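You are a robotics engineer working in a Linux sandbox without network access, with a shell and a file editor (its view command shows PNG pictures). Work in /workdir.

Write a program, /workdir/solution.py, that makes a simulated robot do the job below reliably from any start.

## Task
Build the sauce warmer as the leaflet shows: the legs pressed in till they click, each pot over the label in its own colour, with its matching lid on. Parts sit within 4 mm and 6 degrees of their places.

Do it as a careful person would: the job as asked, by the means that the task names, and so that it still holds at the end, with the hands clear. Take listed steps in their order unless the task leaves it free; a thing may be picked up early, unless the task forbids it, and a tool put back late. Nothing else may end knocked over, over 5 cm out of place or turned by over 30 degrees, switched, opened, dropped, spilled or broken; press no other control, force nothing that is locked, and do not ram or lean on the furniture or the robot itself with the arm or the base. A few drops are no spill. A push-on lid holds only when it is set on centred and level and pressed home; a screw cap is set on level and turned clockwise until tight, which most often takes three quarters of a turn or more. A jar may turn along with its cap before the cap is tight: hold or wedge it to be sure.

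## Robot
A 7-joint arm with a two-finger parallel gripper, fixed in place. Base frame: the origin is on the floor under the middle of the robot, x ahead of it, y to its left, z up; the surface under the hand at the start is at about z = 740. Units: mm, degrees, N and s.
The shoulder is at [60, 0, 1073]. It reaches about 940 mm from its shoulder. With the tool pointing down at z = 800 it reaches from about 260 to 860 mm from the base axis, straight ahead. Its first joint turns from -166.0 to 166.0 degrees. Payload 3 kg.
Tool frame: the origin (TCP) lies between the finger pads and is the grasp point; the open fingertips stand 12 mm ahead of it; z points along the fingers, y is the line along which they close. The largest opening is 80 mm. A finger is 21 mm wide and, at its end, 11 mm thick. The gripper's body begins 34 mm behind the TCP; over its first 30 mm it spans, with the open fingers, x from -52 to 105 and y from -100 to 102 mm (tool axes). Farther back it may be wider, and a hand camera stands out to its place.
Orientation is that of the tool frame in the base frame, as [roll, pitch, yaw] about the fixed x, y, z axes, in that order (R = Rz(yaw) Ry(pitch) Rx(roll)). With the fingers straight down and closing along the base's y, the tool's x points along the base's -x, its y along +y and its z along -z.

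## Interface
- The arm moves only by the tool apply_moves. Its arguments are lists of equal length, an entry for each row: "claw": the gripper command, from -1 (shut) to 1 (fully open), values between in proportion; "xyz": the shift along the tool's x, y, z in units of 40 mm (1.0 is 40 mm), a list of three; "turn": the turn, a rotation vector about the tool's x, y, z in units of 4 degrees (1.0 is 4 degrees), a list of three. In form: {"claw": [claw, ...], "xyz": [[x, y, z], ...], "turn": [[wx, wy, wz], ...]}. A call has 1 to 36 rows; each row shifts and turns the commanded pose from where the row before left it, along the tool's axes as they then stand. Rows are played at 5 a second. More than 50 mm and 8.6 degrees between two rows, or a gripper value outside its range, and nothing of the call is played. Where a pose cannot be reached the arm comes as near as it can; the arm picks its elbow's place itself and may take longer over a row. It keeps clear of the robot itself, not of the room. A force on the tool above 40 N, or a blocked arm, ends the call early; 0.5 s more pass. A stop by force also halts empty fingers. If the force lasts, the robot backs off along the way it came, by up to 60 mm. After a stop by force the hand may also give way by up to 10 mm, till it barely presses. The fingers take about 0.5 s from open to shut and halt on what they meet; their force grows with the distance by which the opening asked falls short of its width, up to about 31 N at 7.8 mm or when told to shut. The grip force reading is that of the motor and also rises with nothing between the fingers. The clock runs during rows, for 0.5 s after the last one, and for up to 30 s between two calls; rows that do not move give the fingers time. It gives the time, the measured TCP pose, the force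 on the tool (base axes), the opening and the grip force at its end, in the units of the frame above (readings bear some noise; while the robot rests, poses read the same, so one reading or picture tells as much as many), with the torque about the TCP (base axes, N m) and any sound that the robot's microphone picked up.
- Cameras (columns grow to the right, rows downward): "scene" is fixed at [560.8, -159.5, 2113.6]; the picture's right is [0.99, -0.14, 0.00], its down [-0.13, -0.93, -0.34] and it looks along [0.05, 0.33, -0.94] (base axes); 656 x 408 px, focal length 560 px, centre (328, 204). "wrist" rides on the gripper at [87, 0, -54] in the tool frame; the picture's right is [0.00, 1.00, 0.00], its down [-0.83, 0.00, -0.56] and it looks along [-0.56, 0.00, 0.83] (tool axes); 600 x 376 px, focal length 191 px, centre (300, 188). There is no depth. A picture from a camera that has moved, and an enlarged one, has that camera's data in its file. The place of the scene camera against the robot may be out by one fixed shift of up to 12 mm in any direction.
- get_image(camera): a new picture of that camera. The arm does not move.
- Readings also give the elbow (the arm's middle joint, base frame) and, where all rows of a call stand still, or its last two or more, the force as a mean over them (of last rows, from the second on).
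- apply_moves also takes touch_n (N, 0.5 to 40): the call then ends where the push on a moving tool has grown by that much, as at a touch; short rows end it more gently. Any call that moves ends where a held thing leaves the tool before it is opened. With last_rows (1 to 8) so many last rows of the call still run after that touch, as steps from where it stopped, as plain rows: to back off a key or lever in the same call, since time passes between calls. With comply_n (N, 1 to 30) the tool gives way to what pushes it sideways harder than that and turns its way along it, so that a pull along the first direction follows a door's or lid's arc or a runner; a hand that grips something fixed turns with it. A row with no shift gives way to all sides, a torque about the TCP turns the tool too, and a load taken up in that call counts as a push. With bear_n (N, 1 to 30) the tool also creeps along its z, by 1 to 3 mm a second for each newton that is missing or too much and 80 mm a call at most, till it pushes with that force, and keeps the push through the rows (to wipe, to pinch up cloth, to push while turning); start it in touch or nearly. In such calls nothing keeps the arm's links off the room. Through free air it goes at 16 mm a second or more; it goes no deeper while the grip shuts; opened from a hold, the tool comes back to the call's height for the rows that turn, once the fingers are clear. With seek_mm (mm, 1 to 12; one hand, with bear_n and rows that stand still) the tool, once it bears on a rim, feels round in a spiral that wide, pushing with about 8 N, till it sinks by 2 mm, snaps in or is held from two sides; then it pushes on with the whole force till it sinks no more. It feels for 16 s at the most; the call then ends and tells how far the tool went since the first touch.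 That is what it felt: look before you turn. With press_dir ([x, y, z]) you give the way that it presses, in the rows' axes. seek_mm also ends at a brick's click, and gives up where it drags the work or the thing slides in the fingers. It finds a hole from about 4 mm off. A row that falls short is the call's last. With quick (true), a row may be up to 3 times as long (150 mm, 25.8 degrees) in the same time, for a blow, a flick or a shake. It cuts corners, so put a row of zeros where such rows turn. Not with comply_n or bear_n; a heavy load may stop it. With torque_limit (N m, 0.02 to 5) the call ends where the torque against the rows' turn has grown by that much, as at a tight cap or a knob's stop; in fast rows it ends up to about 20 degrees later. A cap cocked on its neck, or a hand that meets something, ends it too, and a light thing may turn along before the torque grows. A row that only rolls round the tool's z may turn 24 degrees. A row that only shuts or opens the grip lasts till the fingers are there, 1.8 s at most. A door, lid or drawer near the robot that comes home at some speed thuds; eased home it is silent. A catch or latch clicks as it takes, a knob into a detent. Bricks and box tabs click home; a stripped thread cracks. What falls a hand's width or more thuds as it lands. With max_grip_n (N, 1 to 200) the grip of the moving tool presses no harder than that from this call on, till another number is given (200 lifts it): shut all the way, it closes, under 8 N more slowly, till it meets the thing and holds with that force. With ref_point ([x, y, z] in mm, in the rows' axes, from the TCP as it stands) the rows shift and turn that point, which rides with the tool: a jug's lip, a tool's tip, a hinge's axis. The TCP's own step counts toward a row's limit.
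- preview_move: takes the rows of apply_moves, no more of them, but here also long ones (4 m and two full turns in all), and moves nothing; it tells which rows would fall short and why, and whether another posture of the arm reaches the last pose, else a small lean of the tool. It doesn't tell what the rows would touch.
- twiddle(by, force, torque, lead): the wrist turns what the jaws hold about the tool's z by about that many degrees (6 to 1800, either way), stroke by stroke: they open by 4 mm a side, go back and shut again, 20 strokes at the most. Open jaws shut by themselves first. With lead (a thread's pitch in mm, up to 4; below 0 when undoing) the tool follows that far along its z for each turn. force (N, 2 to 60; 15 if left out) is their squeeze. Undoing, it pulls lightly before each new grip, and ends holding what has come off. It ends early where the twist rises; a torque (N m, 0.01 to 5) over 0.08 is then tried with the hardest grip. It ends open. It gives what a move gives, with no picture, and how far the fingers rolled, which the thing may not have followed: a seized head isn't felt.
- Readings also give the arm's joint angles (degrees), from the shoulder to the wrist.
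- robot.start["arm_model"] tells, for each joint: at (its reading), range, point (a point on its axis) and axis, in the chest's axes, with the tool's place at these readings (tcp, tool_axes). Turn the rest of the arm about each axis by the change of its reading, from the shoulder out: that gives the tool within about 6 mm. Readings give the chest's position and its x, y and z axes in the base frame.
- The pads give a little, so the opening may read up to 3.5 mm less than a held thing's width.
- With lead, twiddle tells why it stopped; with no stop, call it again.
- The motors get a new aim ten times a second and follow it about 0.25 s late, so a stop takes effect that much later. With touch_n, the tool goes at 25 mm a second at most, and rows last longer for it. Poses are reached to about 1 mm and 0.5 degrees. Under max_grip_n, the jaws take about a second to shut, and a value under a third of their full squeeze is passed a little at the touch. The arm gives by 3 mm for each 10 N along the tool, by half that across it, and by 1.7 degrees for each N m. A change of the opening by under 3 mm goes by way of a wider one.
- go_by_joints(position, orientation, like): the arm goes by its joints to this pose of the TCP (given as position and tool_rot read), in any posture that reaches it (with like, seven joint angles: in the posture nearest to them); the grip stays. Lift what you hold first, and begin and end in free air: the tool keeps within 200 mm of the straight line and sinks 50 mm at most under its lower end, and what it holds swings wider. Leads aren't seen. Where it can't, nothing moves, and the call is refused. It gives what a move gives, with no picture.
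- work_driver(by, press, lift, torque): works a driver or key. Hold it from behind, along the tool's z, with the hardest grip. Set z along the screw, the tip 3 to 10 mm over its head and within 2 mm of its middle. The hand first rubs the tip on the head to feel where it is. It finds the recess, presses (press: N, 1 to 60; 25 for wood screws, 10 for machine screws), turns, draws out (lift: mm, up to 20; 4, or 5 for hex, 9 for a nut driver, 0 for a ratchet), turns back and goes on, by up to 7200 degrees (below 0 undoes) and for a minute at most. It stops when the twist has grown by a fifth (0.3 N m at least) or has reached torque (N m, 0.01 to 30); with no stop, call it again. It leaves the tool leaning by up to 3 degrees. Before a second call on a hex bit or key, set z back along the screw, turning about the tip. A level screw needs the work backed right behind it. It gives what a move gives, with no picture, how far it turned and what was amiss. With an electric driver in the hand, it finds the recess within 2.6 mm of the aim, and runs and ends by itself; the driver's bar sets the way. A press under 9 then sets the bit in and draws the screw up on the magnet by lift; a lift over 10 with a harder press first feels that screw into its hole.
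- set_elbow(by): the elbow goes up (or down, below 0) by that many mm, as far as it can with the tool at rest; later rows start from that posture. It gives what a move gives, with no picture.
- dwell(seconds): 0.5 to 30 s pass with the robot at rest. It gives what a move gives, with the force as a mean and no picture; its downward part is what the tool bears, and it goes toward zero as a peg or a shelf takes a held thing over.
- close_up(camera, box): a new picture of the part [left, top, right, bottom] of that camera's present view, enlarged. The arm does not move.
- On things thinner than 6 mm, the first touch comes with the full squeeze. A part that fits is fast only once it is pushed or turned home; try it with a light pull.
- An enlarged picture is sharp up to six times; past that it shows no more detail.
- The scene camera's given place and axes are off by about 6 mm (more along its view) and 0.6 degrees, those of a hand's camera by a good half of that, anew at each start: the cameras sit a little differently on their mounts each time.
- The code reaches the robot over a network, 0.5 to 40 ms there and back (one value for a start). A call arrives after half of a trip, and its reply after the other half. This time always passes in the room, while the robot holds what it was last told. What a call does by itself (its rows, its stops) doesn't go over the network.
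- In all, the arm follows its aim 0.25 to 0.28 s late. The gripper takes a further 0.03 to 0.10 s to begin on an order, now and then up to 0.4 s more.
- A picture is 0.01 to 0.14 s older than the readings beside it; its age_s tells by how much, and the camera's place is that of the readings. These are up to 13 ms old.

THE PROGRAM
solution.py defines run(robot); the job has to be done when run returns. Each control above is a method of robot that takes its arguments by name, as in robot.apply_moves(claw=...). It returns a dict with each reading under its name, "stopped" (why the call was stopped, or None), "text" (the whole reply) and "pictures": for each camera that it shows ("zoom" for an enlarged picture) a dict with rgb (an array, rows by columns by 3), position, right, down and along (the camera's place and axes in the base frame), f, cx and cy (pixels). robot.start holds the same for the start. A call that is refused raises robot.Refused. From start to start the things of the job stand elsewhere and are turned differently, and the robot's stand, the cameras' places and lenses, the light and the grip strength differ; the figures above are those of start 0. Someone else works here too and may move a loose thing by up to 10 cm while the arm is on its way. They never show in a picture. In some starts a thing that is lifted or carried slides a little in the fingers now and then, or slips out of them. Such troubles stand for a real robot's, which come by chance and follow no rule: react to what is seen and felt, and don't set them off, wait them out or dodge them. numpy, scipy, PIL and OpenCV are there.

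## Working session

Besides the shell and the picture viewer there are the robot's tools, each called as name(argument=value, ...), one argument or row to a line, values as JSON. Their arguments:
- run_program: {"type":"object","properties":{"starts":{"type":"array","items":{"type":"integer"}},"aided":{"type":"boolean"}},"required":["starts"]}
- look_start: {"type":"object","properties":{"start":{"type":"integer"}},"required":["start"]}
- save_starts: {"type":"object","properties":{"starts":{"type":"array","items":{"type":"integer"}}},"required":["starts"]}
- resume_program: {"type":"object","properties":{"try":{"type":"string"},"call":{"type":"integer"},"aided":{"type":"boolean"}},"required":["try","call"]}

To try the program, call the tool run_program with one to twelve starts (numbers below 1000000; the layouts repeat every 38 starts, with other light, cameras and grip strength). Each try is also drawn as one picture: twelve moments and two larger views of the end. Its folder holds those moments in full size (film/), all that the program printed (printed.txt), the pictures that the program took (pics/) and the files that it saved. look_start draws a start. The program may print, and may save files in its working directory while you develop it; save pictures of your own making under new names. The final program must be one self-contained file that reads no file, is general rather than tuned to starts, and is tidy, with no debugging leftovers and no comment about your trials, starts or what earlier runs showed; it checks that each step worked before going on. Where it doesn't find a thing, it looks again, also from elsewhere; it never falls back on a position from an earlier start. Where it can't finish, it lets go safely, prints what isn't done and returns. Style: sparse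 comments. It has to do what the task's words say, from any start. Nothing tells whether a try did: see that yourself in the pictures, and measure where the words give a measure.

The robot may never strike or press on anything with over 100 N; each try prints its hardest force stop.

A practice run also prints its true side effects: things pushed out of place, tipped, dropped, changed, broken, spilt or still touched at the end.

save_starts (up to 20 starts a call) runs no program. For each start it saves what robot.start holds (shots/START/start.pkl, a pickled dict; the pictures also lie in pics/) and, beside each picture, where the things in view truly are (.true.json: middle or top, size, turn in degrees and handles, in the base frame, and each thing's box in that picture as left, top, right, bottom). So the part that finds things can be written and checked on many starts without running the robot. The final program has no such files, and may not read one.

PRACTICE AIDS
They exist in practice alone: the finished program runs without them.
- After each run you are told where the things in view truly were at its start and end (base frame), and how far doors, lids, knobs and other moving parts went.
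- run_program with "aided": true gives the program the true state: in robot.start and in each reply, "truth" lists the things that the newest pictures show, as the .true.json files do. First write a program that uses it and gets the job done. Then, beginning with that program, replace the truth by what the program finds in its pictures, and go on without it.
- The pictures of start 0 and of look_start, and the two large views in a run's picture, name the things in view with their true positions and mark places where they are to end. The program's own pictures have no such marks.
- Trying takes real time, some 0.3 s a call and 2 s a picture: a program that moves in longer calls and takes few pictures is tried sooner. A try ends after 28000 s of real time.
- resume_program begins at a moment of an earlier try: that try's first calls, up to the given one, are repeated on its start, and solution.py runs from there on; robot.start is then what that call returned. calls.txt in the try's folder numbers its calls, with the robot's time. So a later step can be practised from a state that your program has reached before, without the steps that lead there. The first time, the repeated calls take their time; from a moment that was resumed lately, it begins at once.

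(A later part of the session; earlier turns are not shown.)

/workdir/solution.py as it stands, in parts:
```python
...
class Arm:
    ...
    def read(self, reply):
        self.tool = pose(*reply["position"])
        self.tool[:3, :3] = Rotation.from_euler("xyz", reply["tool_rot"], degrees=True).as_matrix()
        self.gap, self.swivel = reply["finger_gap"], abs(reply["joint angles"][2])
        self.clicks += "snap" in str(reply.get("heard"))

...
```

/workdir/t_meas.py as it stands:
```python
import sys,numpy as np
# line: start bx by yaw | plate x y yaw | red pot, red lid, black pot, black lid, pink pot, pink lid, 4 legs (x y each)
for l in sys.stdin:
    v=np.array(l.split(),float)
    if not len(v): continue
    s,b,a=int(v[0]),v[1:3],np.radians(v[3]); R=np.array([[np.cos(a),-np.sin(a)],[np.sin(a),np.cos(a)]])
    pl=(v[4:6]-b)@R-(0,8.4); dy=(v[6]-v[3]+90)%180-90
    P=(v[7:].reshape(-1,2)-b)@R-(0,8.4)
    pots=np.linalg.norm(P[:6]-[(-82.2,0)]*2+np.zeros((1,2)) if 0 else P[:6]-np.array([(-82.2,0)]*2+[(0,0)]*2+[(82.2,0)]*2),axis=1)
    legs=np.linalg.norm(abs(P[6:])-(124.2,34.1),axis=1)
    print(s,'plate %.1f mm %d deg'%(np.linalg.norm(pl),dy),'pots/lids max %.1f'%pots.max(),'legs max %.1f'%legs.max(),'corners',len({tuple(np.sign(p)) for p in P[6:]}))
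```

View /workdir/runs/059_start262/film.png

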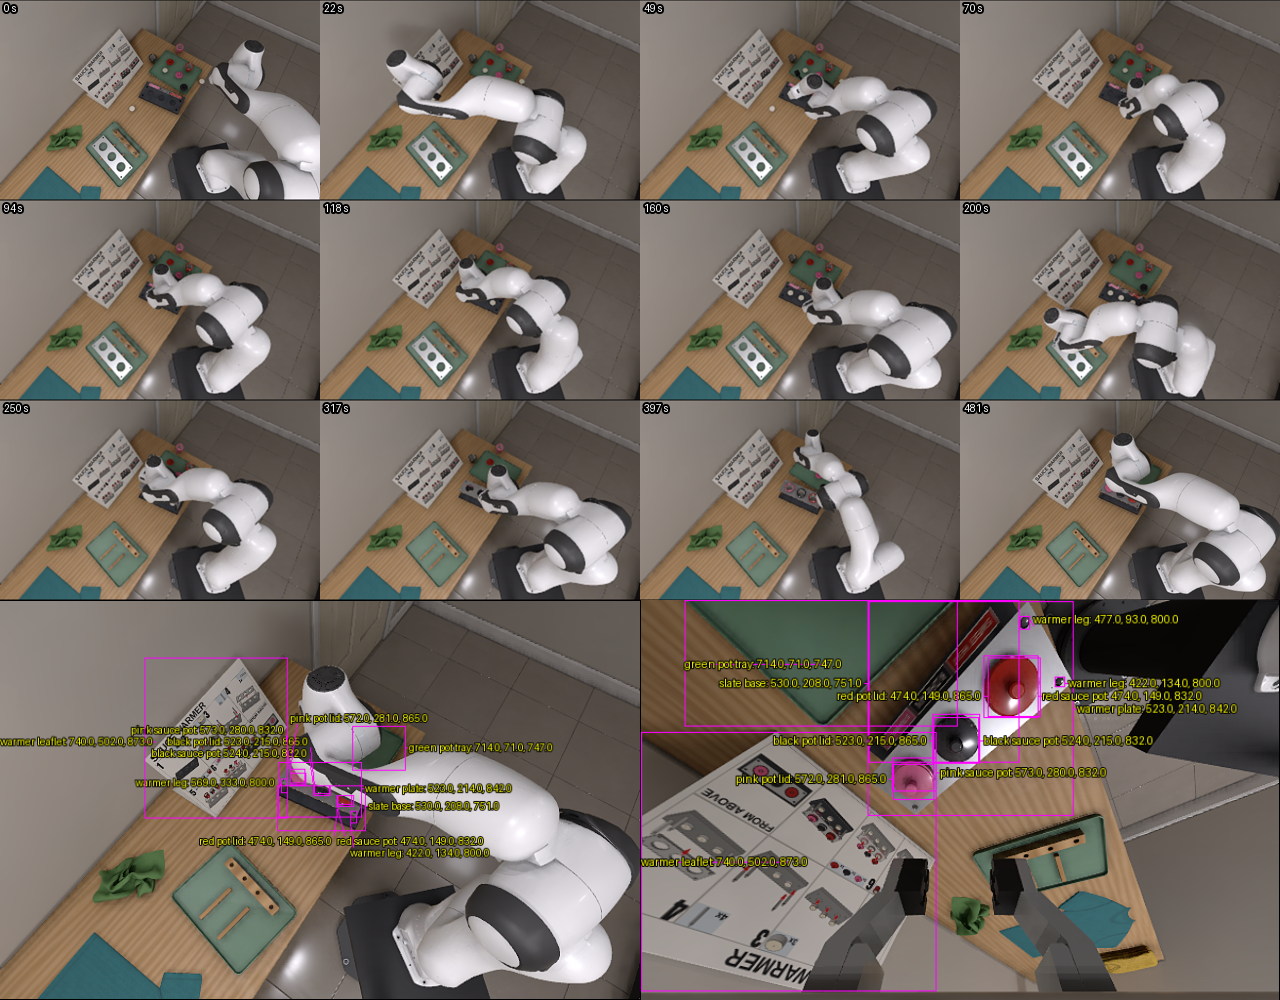

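run_program(
  starts=[266,267,268,269,270,271],
)

```text
start 266: the program ran to its end; ended at 424 s after 300 calls; force stops 0; side effects: none; picture: runs/060_start266/film.png
truly, at the start (base frame, mm): slate base middle [495.0, 489.0, 751.0], turned 38.0 degrees; warmer plate middle [260.0, 658.0, 758.0], turned 51.0 degrees; tealight middle [410.0, 295.0, 748.0], turned -176.0 degrees; red sauce pot middle [802.0, 124.0, 769.0], turned 135.0 degrees; red pot lid middle [719.0, 54.0, 759.0], turned 116.0 degrees; tealight middle [469.0, 206.0, 748.0], turned -68.0 degrees; black sauce pot middle [904.0, 202.0, 769.0], turned 155.0 degrees; black pot lid middle [629.0, 317.0, 755.0], turned 173.0 degrees; tealight middle [778.0, 257.0, 752.0], turned -116.0 degrees; pink sauce pot middle [890.0, 90.0, 765.0], turned -122.0 degrees; pink pot lid middle [711.0, 363.0, 755.0], turned 164.0 degrees; warmer leg middle [288.0, 518.0, 800.0], turned 141.0 degrees; warmer leg middle [326.0, 565.0, 800.0], turned 141.0 degrees; warmer leg middle [364.0, 611.0, 800.0], turned 141.0 degrees; warmer leg middle [402.0, 657.0, 800.0], turned 141.0 degrees; green pot tray middle [750.0, 177.0, 747.0], turned -45.0 degrees
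truly, at the end (base frame, mm): slate base middle [495.0, 489.0, 751.0], turned 38.0 degrees; warmer plate middle [490.0, 496.0, 842.0], turned 38.0 degrees; tealight middle [489.0, 495.0, 764.0], turned -168.0 degrees; red sauce pot middle [425.0, 446.0, 832.0], turned 177.0 degrees; red pot lid middle [426.0, 445.0, 865.0], turned 159.0 degrees; tealight middle [425.0, 444.0, 764.0], turned -44.0 degrees; black sauce pot middle [491.0, 495.0, 832.0], turned 123.0 degrees; black pot lid middle [491.0, 494.0, 865.0], turned -169.0 degrees; tealight middle [553.0, 545.0, 764.0], turned -88.0 degrees; pink sauce pot middle [555.0, 545.0, 832.0], turned -78.0 degrees; pink pot lid middle [555.0, 545.0, 865.0], turned -177.0 degrees; warmer leg middle [413.0, 392.0, 800.0], turned 124.0 degrees; warmer leg middle [371.0, 445.0, 800.0], turned 144.0 degrees; warmer leg middle [608.0, 546.0, 800.0], turned 124.0 degrees; warmer leg middle [566.0, 599.0, 800.0], turned 149.0 degrees; warmer leaflet middle [752.0, 617.0, 873.0], turned -43.0 degrees
Done.

start 267: the program ran to its end; ended at 447 s after 328 calls; force stops 0; side effects: none; picture: runs/060_start267/film.png
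truly, at the start (base frame, mm): slate base middle [441.0, 442.0, 751.0], turned 147.0 degrees; warmer plate middle [120.0, 661.0, 758.0], turned 49.0 degrees; tealight middle [585.0, 18.0, 752.0], turned 128.0 degrees; red sauce pot middle [755.0, 92.0, 765.0], turned 129.0 degrees; red pot lid middle [604.0, 106.0, 759.0], turned -47.0 degrees; tealight middle [236.0, 416.0, 748.0], turned 75.0 degrees; black sauce pot middle [731.0, 195.0, 769.0], turned 135.0 degrees; black pot lid middle [496.0, 148.0, 759.0], turned -22.0 degrees; tealight middle [354.0, 239.0, 748.0], turned 37.0 degrees; pink sauce pot middle [752.0, 296.0, 765.0], turned -158.0 degrees; pink pot lid middle [371.0, 318.0, 755.0], turned -140.0 degrees; warmer leg middle [143.0, 520.0, 800.0], turned 139.0 degrees; warmer leg middle [183.0, 565.0, 800.0], turned 139.0 degrees; warmer leg middle [223.0, 610.0, 800.0], turned 139.0 degrees; warmer leg middle [262.0, 655.0, 800.0], turned 139.0 degrees; green pot tray middle [608.0, 177.0, 747.0], turned -45.0 degrees
truly, at the end (base frame, mm): slate base middle [441.0, 442.0, 751.0], turned 147.0 degrees; warmer plate middle [436.0, 435.0, 842.0], turned -33.0 degrees; tealight middle [367.0, 480.0, 764.0], turned -174.0 degrees; red sauce pot middle [505.0, 390.0, 832.0], turned 161.0 degrees; red pot lid middle [505.0, 390.0, 865.0], turned -14.0 degrees; black sauce pot middle [436.0, 436.0, 832.0], turned 167.0 degrees; black pot lid middle [437.0, 435.0, 865.0], turned 10.0 degrees; pink sauce pot middle [366.0, 481.0, 832.0], turned -122.0 degrees; pink pot lid middle [367.0, 482.0, 865.0], turned -128.0 degrees; warmer leg middle [559.0, 396.0, 800.0], turned 97.0 degrees; warmer leg middle [521.0, 339.0, 800.0], turned 97.0 degrees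; warmer leg middle [351.0, 531.0, 800.0], turned 127.0 degrees; warmer leg middle [314.0, 474.0, 800.0], turned 127.0 degrees; warmer leaflet middle [508.0, 700.0, 873.0], turned -49.0 degrees; green pot tray middle [608.0, 177.0, 747.0], turned -45.0 degrees
Done.

start 268: the program ran to its end; ended at 438 s after 321 calls; force stops 0; side effects: none; picture: runs/060_start268/film.png
truly, at the start (base frame, mm): slate base middle [522.0, 351.0, 751.0], turned -52.0 degrees; warmer plate middle [258.0, 586.0, 758.0], turned 39.0 degrees; tealight middle [837.0, 180.0, 752.0], turned -143.0 degrees; red sauce pot middle [929.0, 67.0, 765.0], turned 47.0 degrees; red pot lid middle [533.0, 140.0, 755.0], turned 2.0 degrees; tealight middle [389.0, 216.0, 748.0], turned 136.0 degrees; black sauce pot middle [686.0, 390.0, 765.0], turned -167.0 degrees; black pot lid middle [709.0, 4.0, 759.0], turned 44.0 degrees; tealight middle [845.0, -34.0, 748.0], turned -101.0 degrees; pink sauce pot middle [452.0, 180.0, 765.0], turned -139.0 degrees; pink pot lid middle [754.0, 192.0, 759.0], turned 42.0 degrees; warmer leg middle [257.0, 443.0, 800.0], turned 129.0 degrees; warmer leg middle [304.0, 481.0, 800.0], turned 129.0 degrees; warmer leg middle [351.0, 519.0, 800.0], turned 129.0 degrees; warmer leg middle [397.0, 556.0, 800.0], turned 129.0 degrees; green leg tray middle [280.0, 558.0, 753.0], turned -51.0 degrees
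truly, at the end (base frame, mm): slate base middle [521.0, 351.0, 751.0], turned -52.0 degrees; warmer plate middle [528.0, 357.0, 842.0], turned -53.0 degrees; red sauce pot middle [478.0, 423.0, 832.0], turned 10.0 degrees; red pot lid middle [477.0, 423.0, 865.0], turned 30.0 degrees; black sauce pot middle [528.0, 356.0, 832.0], turned -159.0 degrees; black pot lid middle [528.0, 356.0, 865.0], turned 82.0 degrees; pink sauce pot middle [578.0, 291.0, 832.0], turned -137.0 degrees; pink pot lid middle [579.0, 291.0, 865.0], turned 54.0 degrees; warmer leg middle [425.0, 434.0, 800.0], turned 113.0 degrees; warmer leg middle [479.0, 475.0, 800.0], turned 114.0 degrees; warmer leg middle [577.0, 237.0, 800.0], turned 93.0 degrees; warmer leg middle [631.0, 279.0, 800.0], turned 97.0 degrees; warmer leaflet middle [780.0, 539.0, 873.0], turned -45.0 degrees; green leg tray middle [280.0, 558.0, 753.0], turned -51.0 degrees
Done.

start 269: the program ran to its end; ended at 429 s after 317 calls; force stops 0; side effects: none; picture: runs/060_start269/film.png
truly, at the start (base frame, mm): slate base middle [551.0, 390.0, 751.0], turned -46.0 degrees; warmer plate middle [273.0, 643.0, 758.0], turned 50.0 degrees; tealight middle [667.0, 199.0, 752.0], turned -42.0 degrees; red sauce pot middle [794.0, -11.0, 765.0], turned -166.0 degrees; red pot lid middle [744.0, 175.0, 759.0], turned 111.0 degrees; tealight middle [651.0, 469.0, 748.0], turned -65.0 degrees; black sauce pot middle [831.0, 136.0, 769.0], turned 1.0 degrees; black pot lid middle [707.0, 260.0, 759.0], turned -108.0 degrees; tealight middle [605.0, 531.0, 748.0], turned 122.0 degrees; pink sauce pot middle [731.0, 54.0, 769.0], turned 135.0 degrees; pink pot lid middle [487.0, 275.0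, 755.0], turned 93.0 degrees; warmer leg middle [300.0, 503.0, 800.0], turned 140.0 degrees; warmer leg middle [339.0, 549.0, 800.0], turned 140.0 degrees; warmer leg middle [377.0, 595.0, 800.0], turned 140.0 degrees; warmer leg middle [416.0, 642.0, 800.0], turned 140.0 degrees
truly, at the end (base frame, mm): slate base middle [551.0, 390.0, 751.0], turned -47.0 degrees; warmer plate middle [557.0, 395.0, 842.0], turned -46.0 degrees; red sauce pot middle [500.0, 453.0, 832.0], turned -117.0 degrees; red pot lid middle [500.0, 454.0, 865.0], turned 141.0 degrees; black sauce pot middle [556.0, 394.0, 832.0], turned 30.0 degrees; black pot lid middle [557.0, 395.0, 865.0], turned -92.0 degrees; pink sauce pot middle [613.0, 335.0, 832.0], turned 164.0 degrees; pink pot lid middle [613.0, 336.0, 865.0], turned 92.0 degrees; warmer leg middle [447.0, 462.0, 800.0], turned 123.0 degrees; warmer leg middle [496.0, 509.0, 800.0], turned 128.0 degrees; warmer leg middle [617.0, 282.0, 800.0], turned 103.0 degrees; warmer leg middle [667.0, 329.0, 800.0], turned 116.0 degrees; warmer leaflet middle [721.0, 634.0, 873.0], turned -44.0 degrees; green pot tray middle [750.0, 177.0, 747.0], turned -45.0 degrees; green leg tray middle [300.0, 620.0, 753.0], turned -40.0 degrees
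Done.

start 270: the program ran to its end; ended at 534 s after 381 calls; force stops 0; side effects: none; picture: runs/060_start270/film.png
truly, at the start (base frame, mm): slate base middle [311.0, 396.0, 751.0], turned -45.0 degrees; warmer plate middle [53.0, 630.0, 758.0], turned 48.0 degrees; tealight middle [172.0, 357.0, 748.0], turned 69.0 degrees; red sauce pot middle [622.0, 185.0, 769.0], turned -111.0 degrees; red pot lid middle [450.0, 454.0, 755.0], turned -62.0 degrees; tealight middle [630.0, 390.0, 748.0], turned 104.0 degrees; black sauce pot middle [771.0, 241.0, 765.0], turned 25.0 degrees; black pot lid middle [270.0, 235.0, 755.0], turned 145.0 degrees; tealight middle [450.0, 197.0, 752.0], turned 65.0 degrees; pink sauce pot middle [455.0, 92.0, 769.0], turned 151.0 degrees; pink pot lid middle [545.0, -39.0, 755.0], turned -149.0 degrees; warmer leg middle [75.0, 490.0, 800.0], turned 138.0 degrees; warmer leg middle [115.0, 535.0, 800.0], turned 138.0 degrees; warmer leg middle [155.0, 579.0, 800.0], turned 138.0 degrees; warmer leg middle [195.0, 624.0, 800.0], turned 138.0 degrees; green pot tray middle [537.0, 177.0, 747.0], turned -45.0 degrees
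truly, at the end (base frame, mm): slate base middle [311.0, 396.0, 751.0], turned -45.0 degrees; warmer plate middle [317.0, 402.0, 842.0], turned -45.0 degrees; red sauce pot middle [259.0, 459.0, 832.0], turned -71.0 degrees; red pot lid middle [259.0, 460.0, 865.0], turned -42.0 degrees; black sauce pot middle [317.0, 402.0, 832.0], turned 71.0 degrees; black pot lid middle [318.0, 402.0, 865.0], turned 155.0 degrees; pink sauce pot middle [375.0, 344.0, 832.0], turned -175.0 degrees; pink pot lid middle [375.0, 344.0, 865.0], turned -99.0 degrees; warmer leg middle [206.0, 466.0, 800.0], turned 119.0 degrees; warmer leg middle [254.0, 514.0, 800.0], turned 125.0 degrees; warmer leg middle [381.0, 291.0, 800.0], turned 100.0 degrees; warmer leg middle [429.0, 339.0, 800.0], turned 109.0 degrees; warmer leaflet middle [473.0, 666.0, 873.0], turned -45.0 degrees; green leg tray middle [80.0, 607.0, 753.0], turned -42.0 degrees; green pot tray middle [537.0, 177.0, 747.0], turned -45.0 degrees
Setback: the plate isn't held any more
Done.

start 271: the program ran to its end; ended at 456 s after 334 calls; force stops 0; side effects: none; picture: runs/060_start271/film.png
truly, at the start (base frame, mm): slate base middle [244.0, 540.0, 751.0], turned -45.0 degrees; warmer plate middle [-7.0, 794.0, 758.0], turned 43.0 degrees; tealight middle [261.0, 324.0, 748.0], turned -57.0 degrees; red sauce pot middle [620.0, 465.0, 765.0], turned 99.0 degrees; red pot lid middle [371.0, 325.0, 759.0], turned 136.0 degrees; tealight middle [181.0, 440.0, 748.0], turned 90.0 degrees; black sauce pot middle [360.0, 585.0, 765.0], turned -43.0 degrees; black pot lid middle [540.0, 180.0, 755.0], turned 37.0 degrees; tealight middle [212.0, 365.0, 748.0], turned 78.0 degrees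; pink sauce pot middle [484.0, 110.0, 765.0], turned 57.0 degrees; pink pot lid middle [470.0, 276.0, 759.0], turned -129.0 degrees; warmer leg middle [3.0, 653.0, 800.0], turned 133.0 degrees; warmer leg middle [46.0, 694.0, 800.0], turned 133.0 degrees; warmer leg middle [90.0, 735.0, 800.0], turned 133.0 degrees; warmer leg middle [133.0, 776.0, 800.0], turned 133.0 degrees; green pot tray middle [467.0, 318.0, 747.0], turned -45.0 degrees
truly, at the end (base frame, mm): slate base middle [244.0, 540.0, 751.0], turned -45.0 degrees; warmer plate middle [250.0, 545.0, 842.0], turned -45.0 degrees; red sauce pot middle [192.0, 604.0, 832.0], turned 154.0 degrees; red pot lid middle [191.0, 603.0, 865.0], turned 167.0 degrees; black sauce pot middle [250.0, 545.0, 832.0], turned -28.0 degrees; black pot lid middle [250.0, 545.0, 865.0], turned 87.0 degrees; pink sauce pot middle [307.0, 487.0, 832.0], turned 108.0 degrees; pink pot lid middle [308.0, 486.0, 865.0], turned -98.0 degrees; warmer leg middle [187.0, 657.0, 800.0], turned 120.0 degrees; warmer leg middle [314.0, 434.0, 800.0], turned 101.0 degrees; warmer leg middle [139.0, 609.0, 800.0], turned 130.0 degrees; warmer leg middle [362.0, 482.0, 800.0], turned 105.0 degrees; warmer leaflet middle [477.0, 738.0, 873.0], turned -40.0 degrees; green leg tray middle [17.0, 769.0, 753.0], turned -47.0 degrees; green pot tray middle [467.0, 318.0, 747.0], turned -45.0 degrees
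Setback: the tealight isn't where it was
Done.
```

```bash
cd /workdir && sed -n 1420,1822p solution.py
```

```text
    def check_warmer(self, views, slack=1.0, search=4):
        """Measures the warmer by its uppermost flat part and follows it if it has moved by more than slack."""
        world = self.world
        plate = world.seated("plate").get(0)
        hulls = [p.hull(p.T) for kind in (("pot", "lid") if plate else ("leg",)) for p in world.seated(kind).values()]
        hulls += self.load_hull()
        if plate:
            before, outline = plate.T, plate_outline(pins=False)
        else:
            before = world.base
            outline = base_outline([k for k in range(4) if k not in world.seated("leg")],
                                   [k for k in range(3) if k not in world.seated("tealight")])
        T, found = fit([v.without(hulls) for v in views], outline, before, LEVEL * (1, 1, 1, 1, 1, 0.3), search)
        if found > 0.45 and max(apart(T @ pose(x), before @ pose(x)) for x in (-110, 110)) > slack:
            world.move_warmer(T @ inverse(before))
        return found > 0.45


# ---------------------------------------------------------------- the job

STEPS = [(kind, k) for kind, n in (("tealight", 3), ("leg", 4), ("plate", 1), ("pot", 3), ("lid", 3)) for k in range(n)]
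ENTRY = {"tealight": 6, "leg": 14, "plate": 12, "pot": 38, "lid": 7}
HELD_OUTLINES = dict(OUTLINES, leg=np.vstack([LEG_TOP, circle(5.9, 0.3, side=1, n=48)]),
                     tealight=np.vstack([OUTLINES["tealight"], circle(18.5, 0.2, side=1)]))
HELD_DOUBTS = {"leg": (0, 0.6, 1.5, 0.4, 1.5, 0), "plate": (2, 2, 2, 1.5, 1.5, 0.8)}
FEELS = [(0, 0)] * 3 + [(r * np.cos(a), r * np.sin(a)) for r, n in ((1.3, 6), (2.5, 10)) for a in np.arange(n) * 2 * np.pi / n]
SLIDES = grid(range(-6, 28, 3), (0,))
SWINGS = grid(range(-4, 25, 4), range(-30, 31, 5))
HOVER, AWKWARD, PATIENCE = 32.0, 9.0, 8


class Job(Scout):
    def __init__(self, robot):
        super().__init__(robot)
        self.grip = self.subject = None
        self.failures = Counter()

    # ------------------------------------------------------------ handling

    def holding(self):
        return self.load is not None and abs(self.arm.gap - self.grip.width) < 3.5

    def feel_load(self):
        if not self.holding():
            raise Setback(f"the {self.load.name} isn't held any more")

    def check_hold(self, guesses=SLIDES):
        """Measures how the load sits between the fingers; each guess is a slide and a swing in the grip."""
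        arm, part = self.arm, self.load
        self.feel_load()
        if part.kind != "leg":
            guesses = guesses[(guesses[:, 0] >= 0) & (guesses[:, 0] < 16)]
        outline, expected = HELD_OUTLINES[part.kind], arm.tool @ self.held
        pivot = inverse(self.held)[:3, 3] - (0, 0, 5)
        starts = [expected @ pose(*pivot) @ pitched(swing) @ pose(*-pivot) @ pose(z=-slide) for slide, swing in guesses]
        view = arm.look([apply(T, outline[:, :3]) for T in starts], 8, part.kind == "leg")
        if part.kind == "leg" and part.bound_for is not None:
            view.hide(apply(part.bound_for, circle(7.5, ENTRY["leg"], n=12)[:, :3]))
        spread = np.array(HELD_DOUBTS.get(part.kind, (0.5, 0.3, 1, 0, 1.5, 0)))
        fits = [fit_about(pivot, [view], outline, T, spread, 2.5, (2, 1.5, 1.2, 1, 1)) for T in starts]
        T, found = fits[np.argmax([f[1] for f in fits] - abs(guesses) @ (0.004, 0.002))]
        change = inverse(expected) @ T
        held = inverse(arm.tool) @ T
        if found < 0.5:
            if part.kind == "leg" and not guesses[:, 1].any():
                self.check_hold(SWINGS)
            elif part.misses < 2:
                raise Setback(f"the {part.name} sits badly in the fingers")
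        elif part.kind == "plate":
            self.held = held
        elif part.kind == "leg" or np.linalg.norm(change[:3, 3]) > 2.2 or lean_of(change) > 4:
            self.held = pose(held[0, 3], 0, held[2, 3]) @ pitched(np.degrees(np.arctan2(held[0, 2], held[2, 2])))

    def check_support(self, kind, k, slack):
        """Measures what the load is to be set on."""
        if kind == "lid":
            seen = self.pin_down(self.world.seated("pot")[k], 3, slack) is not None
        else:
            seen = self.check_warmer([self.arm.look()], slack)
        if not seen and self.load.misses < (1 if kind == "plate" else 2):
            raise Setback(f"the place for the {self.load.name} isn't where it was")

    def locate(self, part, search):
        off = self.pin_down(part, search)
        if off is None:
            raise Setback(f"the {part.name} isn't where it was")
        return off

    def reach_for(self, part, target, height):
        """Plans a grip and goes to above it."""
        _, grip = plan_grip(part, target, self.world.solids(part))
        if grip is None:
            raise Setback(f"there is no room to grip the {part.name}")
        self.arm.claw, self.grip = grip.opening / 40 - 1, grip
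        self.travel(shifted(grip.tool, z=height))
        return grip

    def descend(self, part, goal, height, leeway):
        """Lowers the open fingers round a part, by touch; they may end up to leeway short."""
        arm = self.arm
        part.bad_grips += (goal,)
        arm.settle(shifted(goal, z=height), 0.9, 20)
        for _ in range(3):
            if arm.lower(arm.tool[2, 3] - goal[2, 3], 5, 5):
                if arm.tool[2, 3] > goal[2, 3] + leeway:
                    raise Setback(f"the fingers met something above the {part.name}")
                arm.rise(0.8)
                break
            if abs(arm.tool[2, 3] - goal[2, 3]) < (0.5 if part.kind == "tealight" else 1.5):
                break
        part.bad_grips = part.bad_grips[:-1]

    def pick(self, part, target):
        arm, self.subject = self.arm, part
        search, height = 8, 130 if part.kind == "plate" else 70
        for _ in range(5):
            grip = self.reach_for(part, target, height)
            relative = inverse(part.T) @ grip.tool
            if part.fallen:
                self.turn_up(part, grip)
                search = 16 if part.kind in SMALL else 8
            elif self.locate(part, search) < 2.5 and not part.fallen:
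                break
        else:
            raise Setback(f"the {part.name} doesn't stay put")
        self.descend(part, part.T @ relative, height - 25, max(13 - relative[2, 3], 1.5))
        if part.kind != "leg" and self.locate(part, 4) > 3.5:
            raise Setback(f"the {part.name} has moved")
        arm.open_to(0)
        held = inverse(arm.tool) @ part.T
        if part.kind != "plate":
            held[:3, :3] = inverse(grip.local)[:3, :3]
        held[1, 3] = inverse(grip.local)[1, 3]
        self.lift(part, held)

    def lift(self, part, held):
        if not -3.5 < self.arm.gap - self.grip.width < 1.8:
            part.bad_grips += (self.grip.tool,)
            raise Setback(f"the {part.name} wasn't gripped properly")
        self.load, self.held = part, held
        way = 48 * (self.arm.tool @ held)[:3, 2] if part.kind == "leg" and not part.fallen else (0, 0, 35)
        self.arm.move([shifted(self.arm.aim, *way)], 12, 1)
        self.feel_load()

    def turn_up(self, part, grip):
        """Carries a fallen part to a bare place and sets it upright there."""
        arm, spot = self.arm, self.free_spot(part)
        if spot is None:
            raise Setback(f"there is no room to turn the {part.name} up")
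        self.descend(part, grip.tool, 45, 2.5)
        arm.open_to(0)
        self.lift(part, inverse(arm.tool) @ part.T)
        self.set_upright(spot)

    def set_upright(self, spot):
        arm, part = self.arm, self.load
        setting = self.held, self.grip.width + 14, spot, self.world.solids(part)
        goal = plan_leg_upturn(*setting) if part.kind == "leg" else plan_upturn(part, *setting)
        if goal is None:
            raise Setback(f"there is no room to set the {part.name} down")
        self.travel(shifted(goal, z=40))
        arm.settle(shifted(goal, z=12), 2)
        arm.lower(16, 4, 2)
        T, part.bound_for = arm.tool @ self.held, spot
        self.let_go(T if part.kind == "leg" and lean_of(T) > 35 else spot)

    def bring(self, target, height):
        """Carries the load to above a place; returns the turn about the vertical that it is to have there."""
        part = self.load
        for spare in (0, 3):
            place = shifted(target, z=spare)
            cost, tool = best_pose(place, inverse(self.held), turns_of(part.kind), self.grip.width + 10,
                                   self.world.solids(part), wrist_of(self.arm.tool)[2])
            if np.isfinite(cost):
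                self.travel(shifted(tool, z=height - spare))
                return inverse(place) @ tool @ self.held
        raise Setback(f"there is no room to set the {part.name} down")

    def hover(self, place, height, guesses=SLIDES):
        """Holds the load above a place, and measures its hold until that agrees."""
        for _ in range(3):
            before = self.held
            self.arm.move([shifted(place @ inverse(before), z=height)], 10, 1)
            self.check_hold(guesses)
            if np.linalg.norm((self.held - before)[:3, 3]) < 4:
                break

    def let_go(self, T):
        part = self.load
        self.arm.open_to(self.grip.width + 14)
        part.T, self.load = T, None
        self.arm.rise(130 if part.kind == "plate" else 70, 15, 2)

    def set_in(self, goal):
        """Lowers the load by touch and presses it; returns whether it went home. A leg has to click."""
        arm, kind, clicks = self.arm, self.load.kind, self.arm.clicks
        touched = arm.lower(arm.aim[2, 3] - goal[2, 3] + 9, 6, 2.5)
        self.feel_load()
        home = touched and arm.tool[2, 3] - goal[2, 3] < 2.5
        if kind == "lid" and home or kind == "leg" and touched and arm.clicks == clicks:
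            arm.lower(20, 12, 1.5)
        return arm.clicks > clicks if kind == "leg" else home

    def centre(self, goal):
        """Eases the load back within the play that its seat leaves."""
        arm = self.arm
        if apart(arm.tool, goal) > 1.0:
            arm.play(path(arm.aim, shifted(arm.aim, *(goal - arm.tool)[:2, 3], 0.5), 1.0), touch_n=4)

    def insert(self, k):
        """Sets the load into its seat, feeling round for it if it lands on the rim."""
        arm, world, part = self.arm, self.world, self.load
        kind, entry = part.kind, ENTRY[part.kind]
        part.bound_for = world.seat(kind, k)
        turn = self.bring(world.seat(kind, k), entry + HOVER)
        for n, offset in enumerate(FEELS):
            if n in (0, 2, 9) or kind == "leg":
                self.hover(world.seat(kind, k) @ turn, entry + HOVER, SWINGS if kind == "leg" and n % 5 == 3 else SLIDES)
                self.check_support(kind, k, 1.0 * (n == 0))
            goal = world.seat(kind, k) @ turn @ inverse(self.held)
            arm.settle(shifted(goal, *offset, entry + 4))
            if self.set_in(goal):
                break
            early = arm.tool[2, 3] - goal[2, 3] - entry
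            arm.rise(max(4 - early, entry + 4 if kind == "leg" else 4), 6)
            if kind == "leg" and early > 2:
                self.held = self.held @ pose(z=-early)
        else:
            raise Setback(f"the {part.name} doesn't go in")
        if kind != "leg":
            self.centre(shifted(goal, *offset))
        self.let_go(world.seat(kind, k) @ turn)
        if min(self.locate(part, 4), apart(part.T, world.seat(kind, k, measured=False))) > 3.2 or part.fallen:
            raise Setback(f"the {part.name} doesn't sit in its place")
        part.seat, self.blanks = k, []

    def put_down(self, spot):
        """Sets the load on a bare place, or a leg into the rack."""
        arm, is_leg = self.arm, self.load.kind == "leg"
        height = HOVER + (18 if is_leg else 4)
        turn = self.bring(spot, height)
        for offset in FEELS[2:9] if is_leg else FEELS[:1]:
            self.hover(spot @ turn, height)
            goal = spot @ turn @ inverse(self.held)
            arm.settle(shifted(goal, *offset, 22))
            if arm.lower(34, 5, 2.5) and arm.tool[2, 3] < goal[2, 3] + 13:
                return self.let_go(spot @ pose(*(inverse(spot) @ arm.tool @ self.held)[:2, 3]))
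            arm.rise(20)
        raise Setback(f"the {self.load.name} found no footing")

    # ------------------------------------------------------------ making room

    def free_spot(self, part):
        """The nearest bare place from which the part is easy to take, even beside the finished warmer."""
        world, chart = self.world, self.chart
        solids = world.solids(part, finished=True)
        spots = chart.xy[::7, ::7][chart.response([("wood", TABLE, annulus(0, 50), 1.0)], 0)[::7, ::7] > 0.85]
        spots = np.vstack([spots] + [apply(tray, grid((-60, 0, 60), (-100, -50, 0, 50, 100), (0,)))[:, :2] for tray in world.trays])
        room = np.min([distance(np.insert(spots, 2, TABLE, 1), thing) for thing in solids], 0)
        reach = np.linalg.norm(spots - SHOULDER[:2], axis=1)
        cost = np.linalg.norm(spots - part.T[:2, 3], axis=1) + 6 * np.maximum(90 - room, 0)
        cost += 3 * np.maximum(abs(reach - 500) - 150, 0) + 3 * brink(world.table, spots)
        roomy = room > (70 if part.kind == "leg" else 42)
        for xy in spots[roomy][np.argsort(cost[roomy])][:25]:
            spot = pose(*xy, world.floor(pose(*xy)))
            there = lying_legs(spot) if part.kind == "leg" else [Part(part.kind, "", spot)]
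            if any(plan_grip(p, None, solids)[0] < 2 for p in there) and plan_grip(part, spot, world.solids(part))[1]:
                return spot
        return None

    def set_aside(self, part):
        spot = self.free_spot(part)
        if spot is not None:
            self.pick(part, spot)
            self.put_down(spot)

    def clear_round_warmer(self):
        """Moves the pots and lids that the finished warmer would leave no room to take."""
        world = self.world
        for part in world.loose("pot", "lid"):
            later = plan_grip(part, None, world.solids(part, finished=True))[0]
            if later > 4 and plan_grip(part, None, world.solids(part))[0] < later - 2.5:
                self.set_aside(part)

    def make_room(self, part, cost):
        """Moves the part to a handier place, or the neighbour that is in the way, if that helps."""
        world = self.world
        options = [(plan_grip(part, None, world.solids(part))[0], part)] if part.kind in SMALL else []
        for other in world.loose(*SMALL):
            if other is not part and apart(other.T, part.T) < 220:
                taking = plan_grip(other, None, world.solids(other))[0]
                options.append((max(taking, plan_grip(part, None, world.solids(part, other))[0]) + 1, other))
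        easier, chosen = min(options, key=lambda o: o[0], default=(np.inf, None))
        if easier < cost - 3:
            self.set_aside(chosen)

    # ------------------------------------------------------------ the leaflet's steps

    def remaining(self):
        return [(kind, k) for kind, k in STEPS if k not in self.world.seated(kind)]

    def next_step(self):
        """The first open step that has something to rest on and hasn't been given up."""
        left = self.remaining()
        for kind, k in left:
            footing = {"plate": [("leg", n) for n in range(4)], "pot": [("plate", 0)], "lid": [("pot", k)]}.get(kind, [])
            if self.failures[kind, k] < PATIENCE and not any(step in left for step in footing):
                return kind, k
        return None

    def colour_for(self, kind, k):
        return self.world.labels[k] if kind in ("pot", "lid") else ""

    def choose(self, kind, k):
        world = self.world
        parts = [p for p in world.loose(kind) if p.colour == self.colour_for(kind, k)]
        if not parts:
            raise Setback(f"no {Part(kind, self.colour_for(kind, k)).name} was found")
        options = [(plan_grip(p, world.seat(kind, k), world.solids(p))[0], p) for p in parts]
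        in_the_way = [(cost, p) for cost, p in options if np.isfinite(cost) and world.on_base(p.hull(p.T)[:, :2]).any()]
        fallen = [(cost, p) for cost, p in options if cost < AWKWARD and p.fallen]
        return min(in_the_way or fallen or options, key=lambda o: o[0])

    def do_step(self, kind, k):
        if kind in ("leg", "plate") and k == 0:
            self.clear_round_warmer()
        if kind == "plate":
            self.inspect("tealight", "leg")
        cost, part = self.choose(kind, k)
        for _ in range(2):
            if cost > AWKWARD:
                self.make_room(part, cost)
                cost, part = self.choose(kind, k)
        self.pick(part, self.world.seat(kind, k))
        self.insert(k)

    def inspect(self, *kinds):
        """Checks from several sides that the parts of these kinds still sit in their places."""
        world = self.world
        views = self.look_round(world.seat("lid", 1), PART_LOOKS, grid((-135, 135), (-45, 45), (0, -80 * ("leg" in kinds))), 12)
        if not self.check_warmer(views):
            raise Setback("the warmer isn't where it was")
        for kind in kinds:
            for k, part in world.seated(kind).items():
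                seat = world.seat(kind, k, measured=False)
                T, found = fit_about((0, 0, 10), views, OUTLINES[kind], seat, np.array([3, 3, 1.5, 2, 2, 0]), 4)
                if found < 0.35 or apart(T, seat) > 5 or T[2, 3] > seat[2, 3] + 3.5 or lean_of(T) > 6:
                    self.subject, part.seat = part, None
                    raise Setback(f"the {part.name} doesn't sit in its place")

    # ------------------------------------------------------------ getting over setbacks

    def resting_place(self, part):
        if part.kind not in SMALL and not part.fallen:
            return part.T
        spot = self.free_spot(part)
        return pose(*part.T[:2, 3], self.world.floor(part.T)) if spot is None else spot

    def free_hand(self):
        """Sets down what is still held, and lifts the open hand clear."""
        arm = self.arm
        arm.play([arm.aim])
        for _ in range(2):
            if self.holding():
                with suppress(Setback):
                    arm.unwind()
                    arm.rise(40, 12)
                    (self.set_upright if self.load.fallen else self.put_down)(self.resting_place(self.load))
        if self.holding():
            arm.lower(400, 5, 5)
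        self.load = None
        if self.grip is not None:
            arm.open_to(max(self.grip.opening, arm.gap))
        arm.play(path(arm.aim, shifted(arm.aim, z=max(950 - arm.aim[2, 3], 20)), 18))
        arm.claw = 1.0

    def build(self):
        for _ in range(3 * PATIENCE):
            try:
                self.survey()
                while self.next_step():
                    self.do_step(*self.next_step())
                self.inspect("lid")
                with suppress(Setback):
                    self.arm.rise(80)
                return not self.remaining()
            except (Setback, self.arm.robot.Refused) as setback:
                print("Setback:", setback)
                self.failures[self.next_step()] += 1
                self.free_hand()
                part, self.subject = self.subject, None
                if part is not None and part.seat is None:
                    part.T, part.misses = None, part.misses + 1
        return False


def run(robot):
    job = Job(robot)
    if job.build():
        print("Done.")
    else:
        missing = [f"{Part(kind, job.colour_for(kind, k)).name} {k + 1}" for kind, k in job.remaining()]
        print("Not done:", ", ".join(missing) or "the last check")
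```

```bash
cd /workdir && cmp solution.py tmp/final_v3.py && echo same && python3 t_meas.py <<'E'
266 495 489 38 490 496 38 425 446 426 445 491 495 491 494 555 545 555 545 413 392 371 445 608 546 566 599
267 441 442 147 436 435 -33 505 390 505 390 436 436 437 435 366 481 367 482 559 396 521 339 351 531 314 474
268 521 351 -52 528 357 -53 478 423 477 423 528 356 528 356 578 291 579 291 425 434 479 475 577 237 631 279
269 551 390 -47 557 395 -46 500 453 500 454 556 394 557 395 613 335 613 336 447 462 496 509 617 282 667 329
270 311 396 -45 317 402 -45 259 459 259 460 317 402 318 402 375 344 375 344 206 466 254 514 381 291 429 339
271 244 540 -45 250 545 -45 192 604 191 603 250 545 250 545 307 487 308 486 187 657 314 434 139 609 362 482
E
for d in runs/059_* runs/060_*; do echo "== $d"; cat $d/printed.txt; done; ls runs/060_start270 runs/060_start270/film; head -20 runs/060_start270/calls.txt
```

```text
same
266 plate 0.4 mm 0 deg pots/lids max 2.0 legs max 1.0 corners 4
267 plate 0.4 mm 0 deg pots/lids max 2.3 legs max 1.1 corners 4
268 plate 0.9 mm -1 deg pots/lids max 2.3 legs max 1.2 corners 4
269 plate 0.7 mm 1 deg pots/lids max 3.0 legs max 1.6 corners 4
270 plate 0.1 mm 0 deg pots/lids max 1.1 legs max 1.1 corners 4
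271 plate 0.9 mm 0 deg pots/lids max 1.8 legs max 1.2 corners 4
== runs/059_start260
Done.
== runs/059_start261
Done.
== runs/059_start262
Setback: the red pot isn't where it was
Done.
== runs/059_start263
Done.
== runs/059_start264
Done.
== runs/059_start265
Done.
== runs/060_start266
Done.
== runs/060_start267
Done.
== runs/060_start268
Done.
== runs/060_start269
Done.
== runs/060_start270
Setback: the plate isn't held any more
Done.
== runs/060_start271
Setback: the tealight isn't where it was
Done.
runs/060_start270:
calls.txt
film
film.png
pics
printed.txt
solution.py

runs/060_start270/film:
00_0s.png
01_24s.png
02_48s.png
03_76s.png
04_104s.png
05_133s.png
06_167s.png
07_211s.png
08_266s.png
09_356s.png
10_444s.png
11_534s.png
1 3.6 s apply_moves
2 3.6 s get_image
3 4.5 s set_elbow
4 7.3 s apply_moves
5 7.3 s get_image
6 10.1 s apply_moves
7 10.1 s get_image
8 12.7 s apply_moves
9 12.7 s get_image
10 15.7 s apply_moves
11 15.7 s get_image
12 18.7 s apply_moves
13 18.7 s get_image
14 21.3 s set_elbow
15 23.9 s apply_moves
16 23.9 s close_up
17 27.1 s apply_moves
18 27.1 s close_up
19 27.9 s set_elbow
20 31.1 s apply_moves
```

View /workdir/runs/060_start270/film.png

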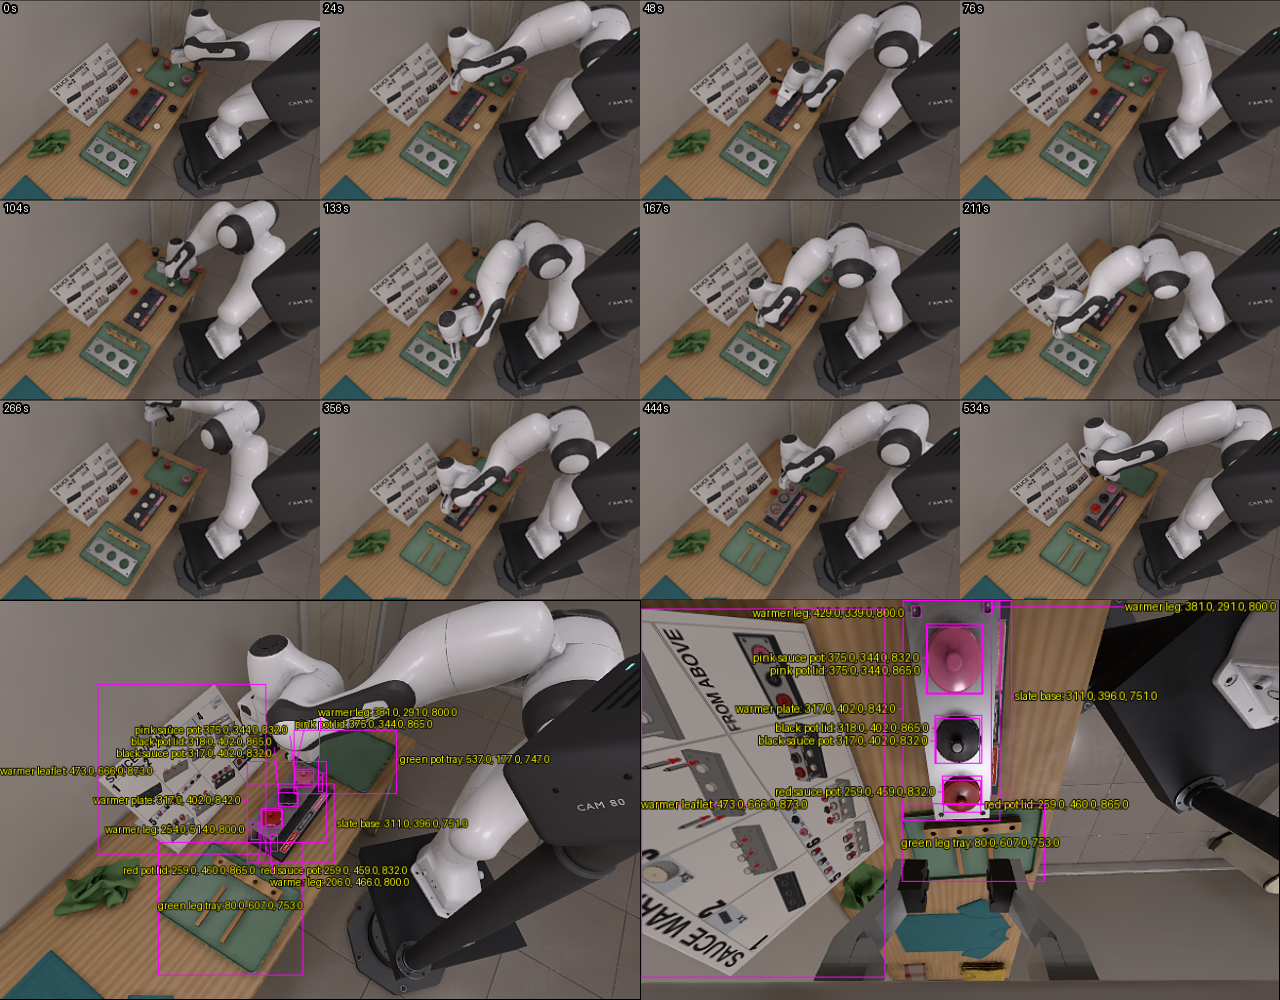

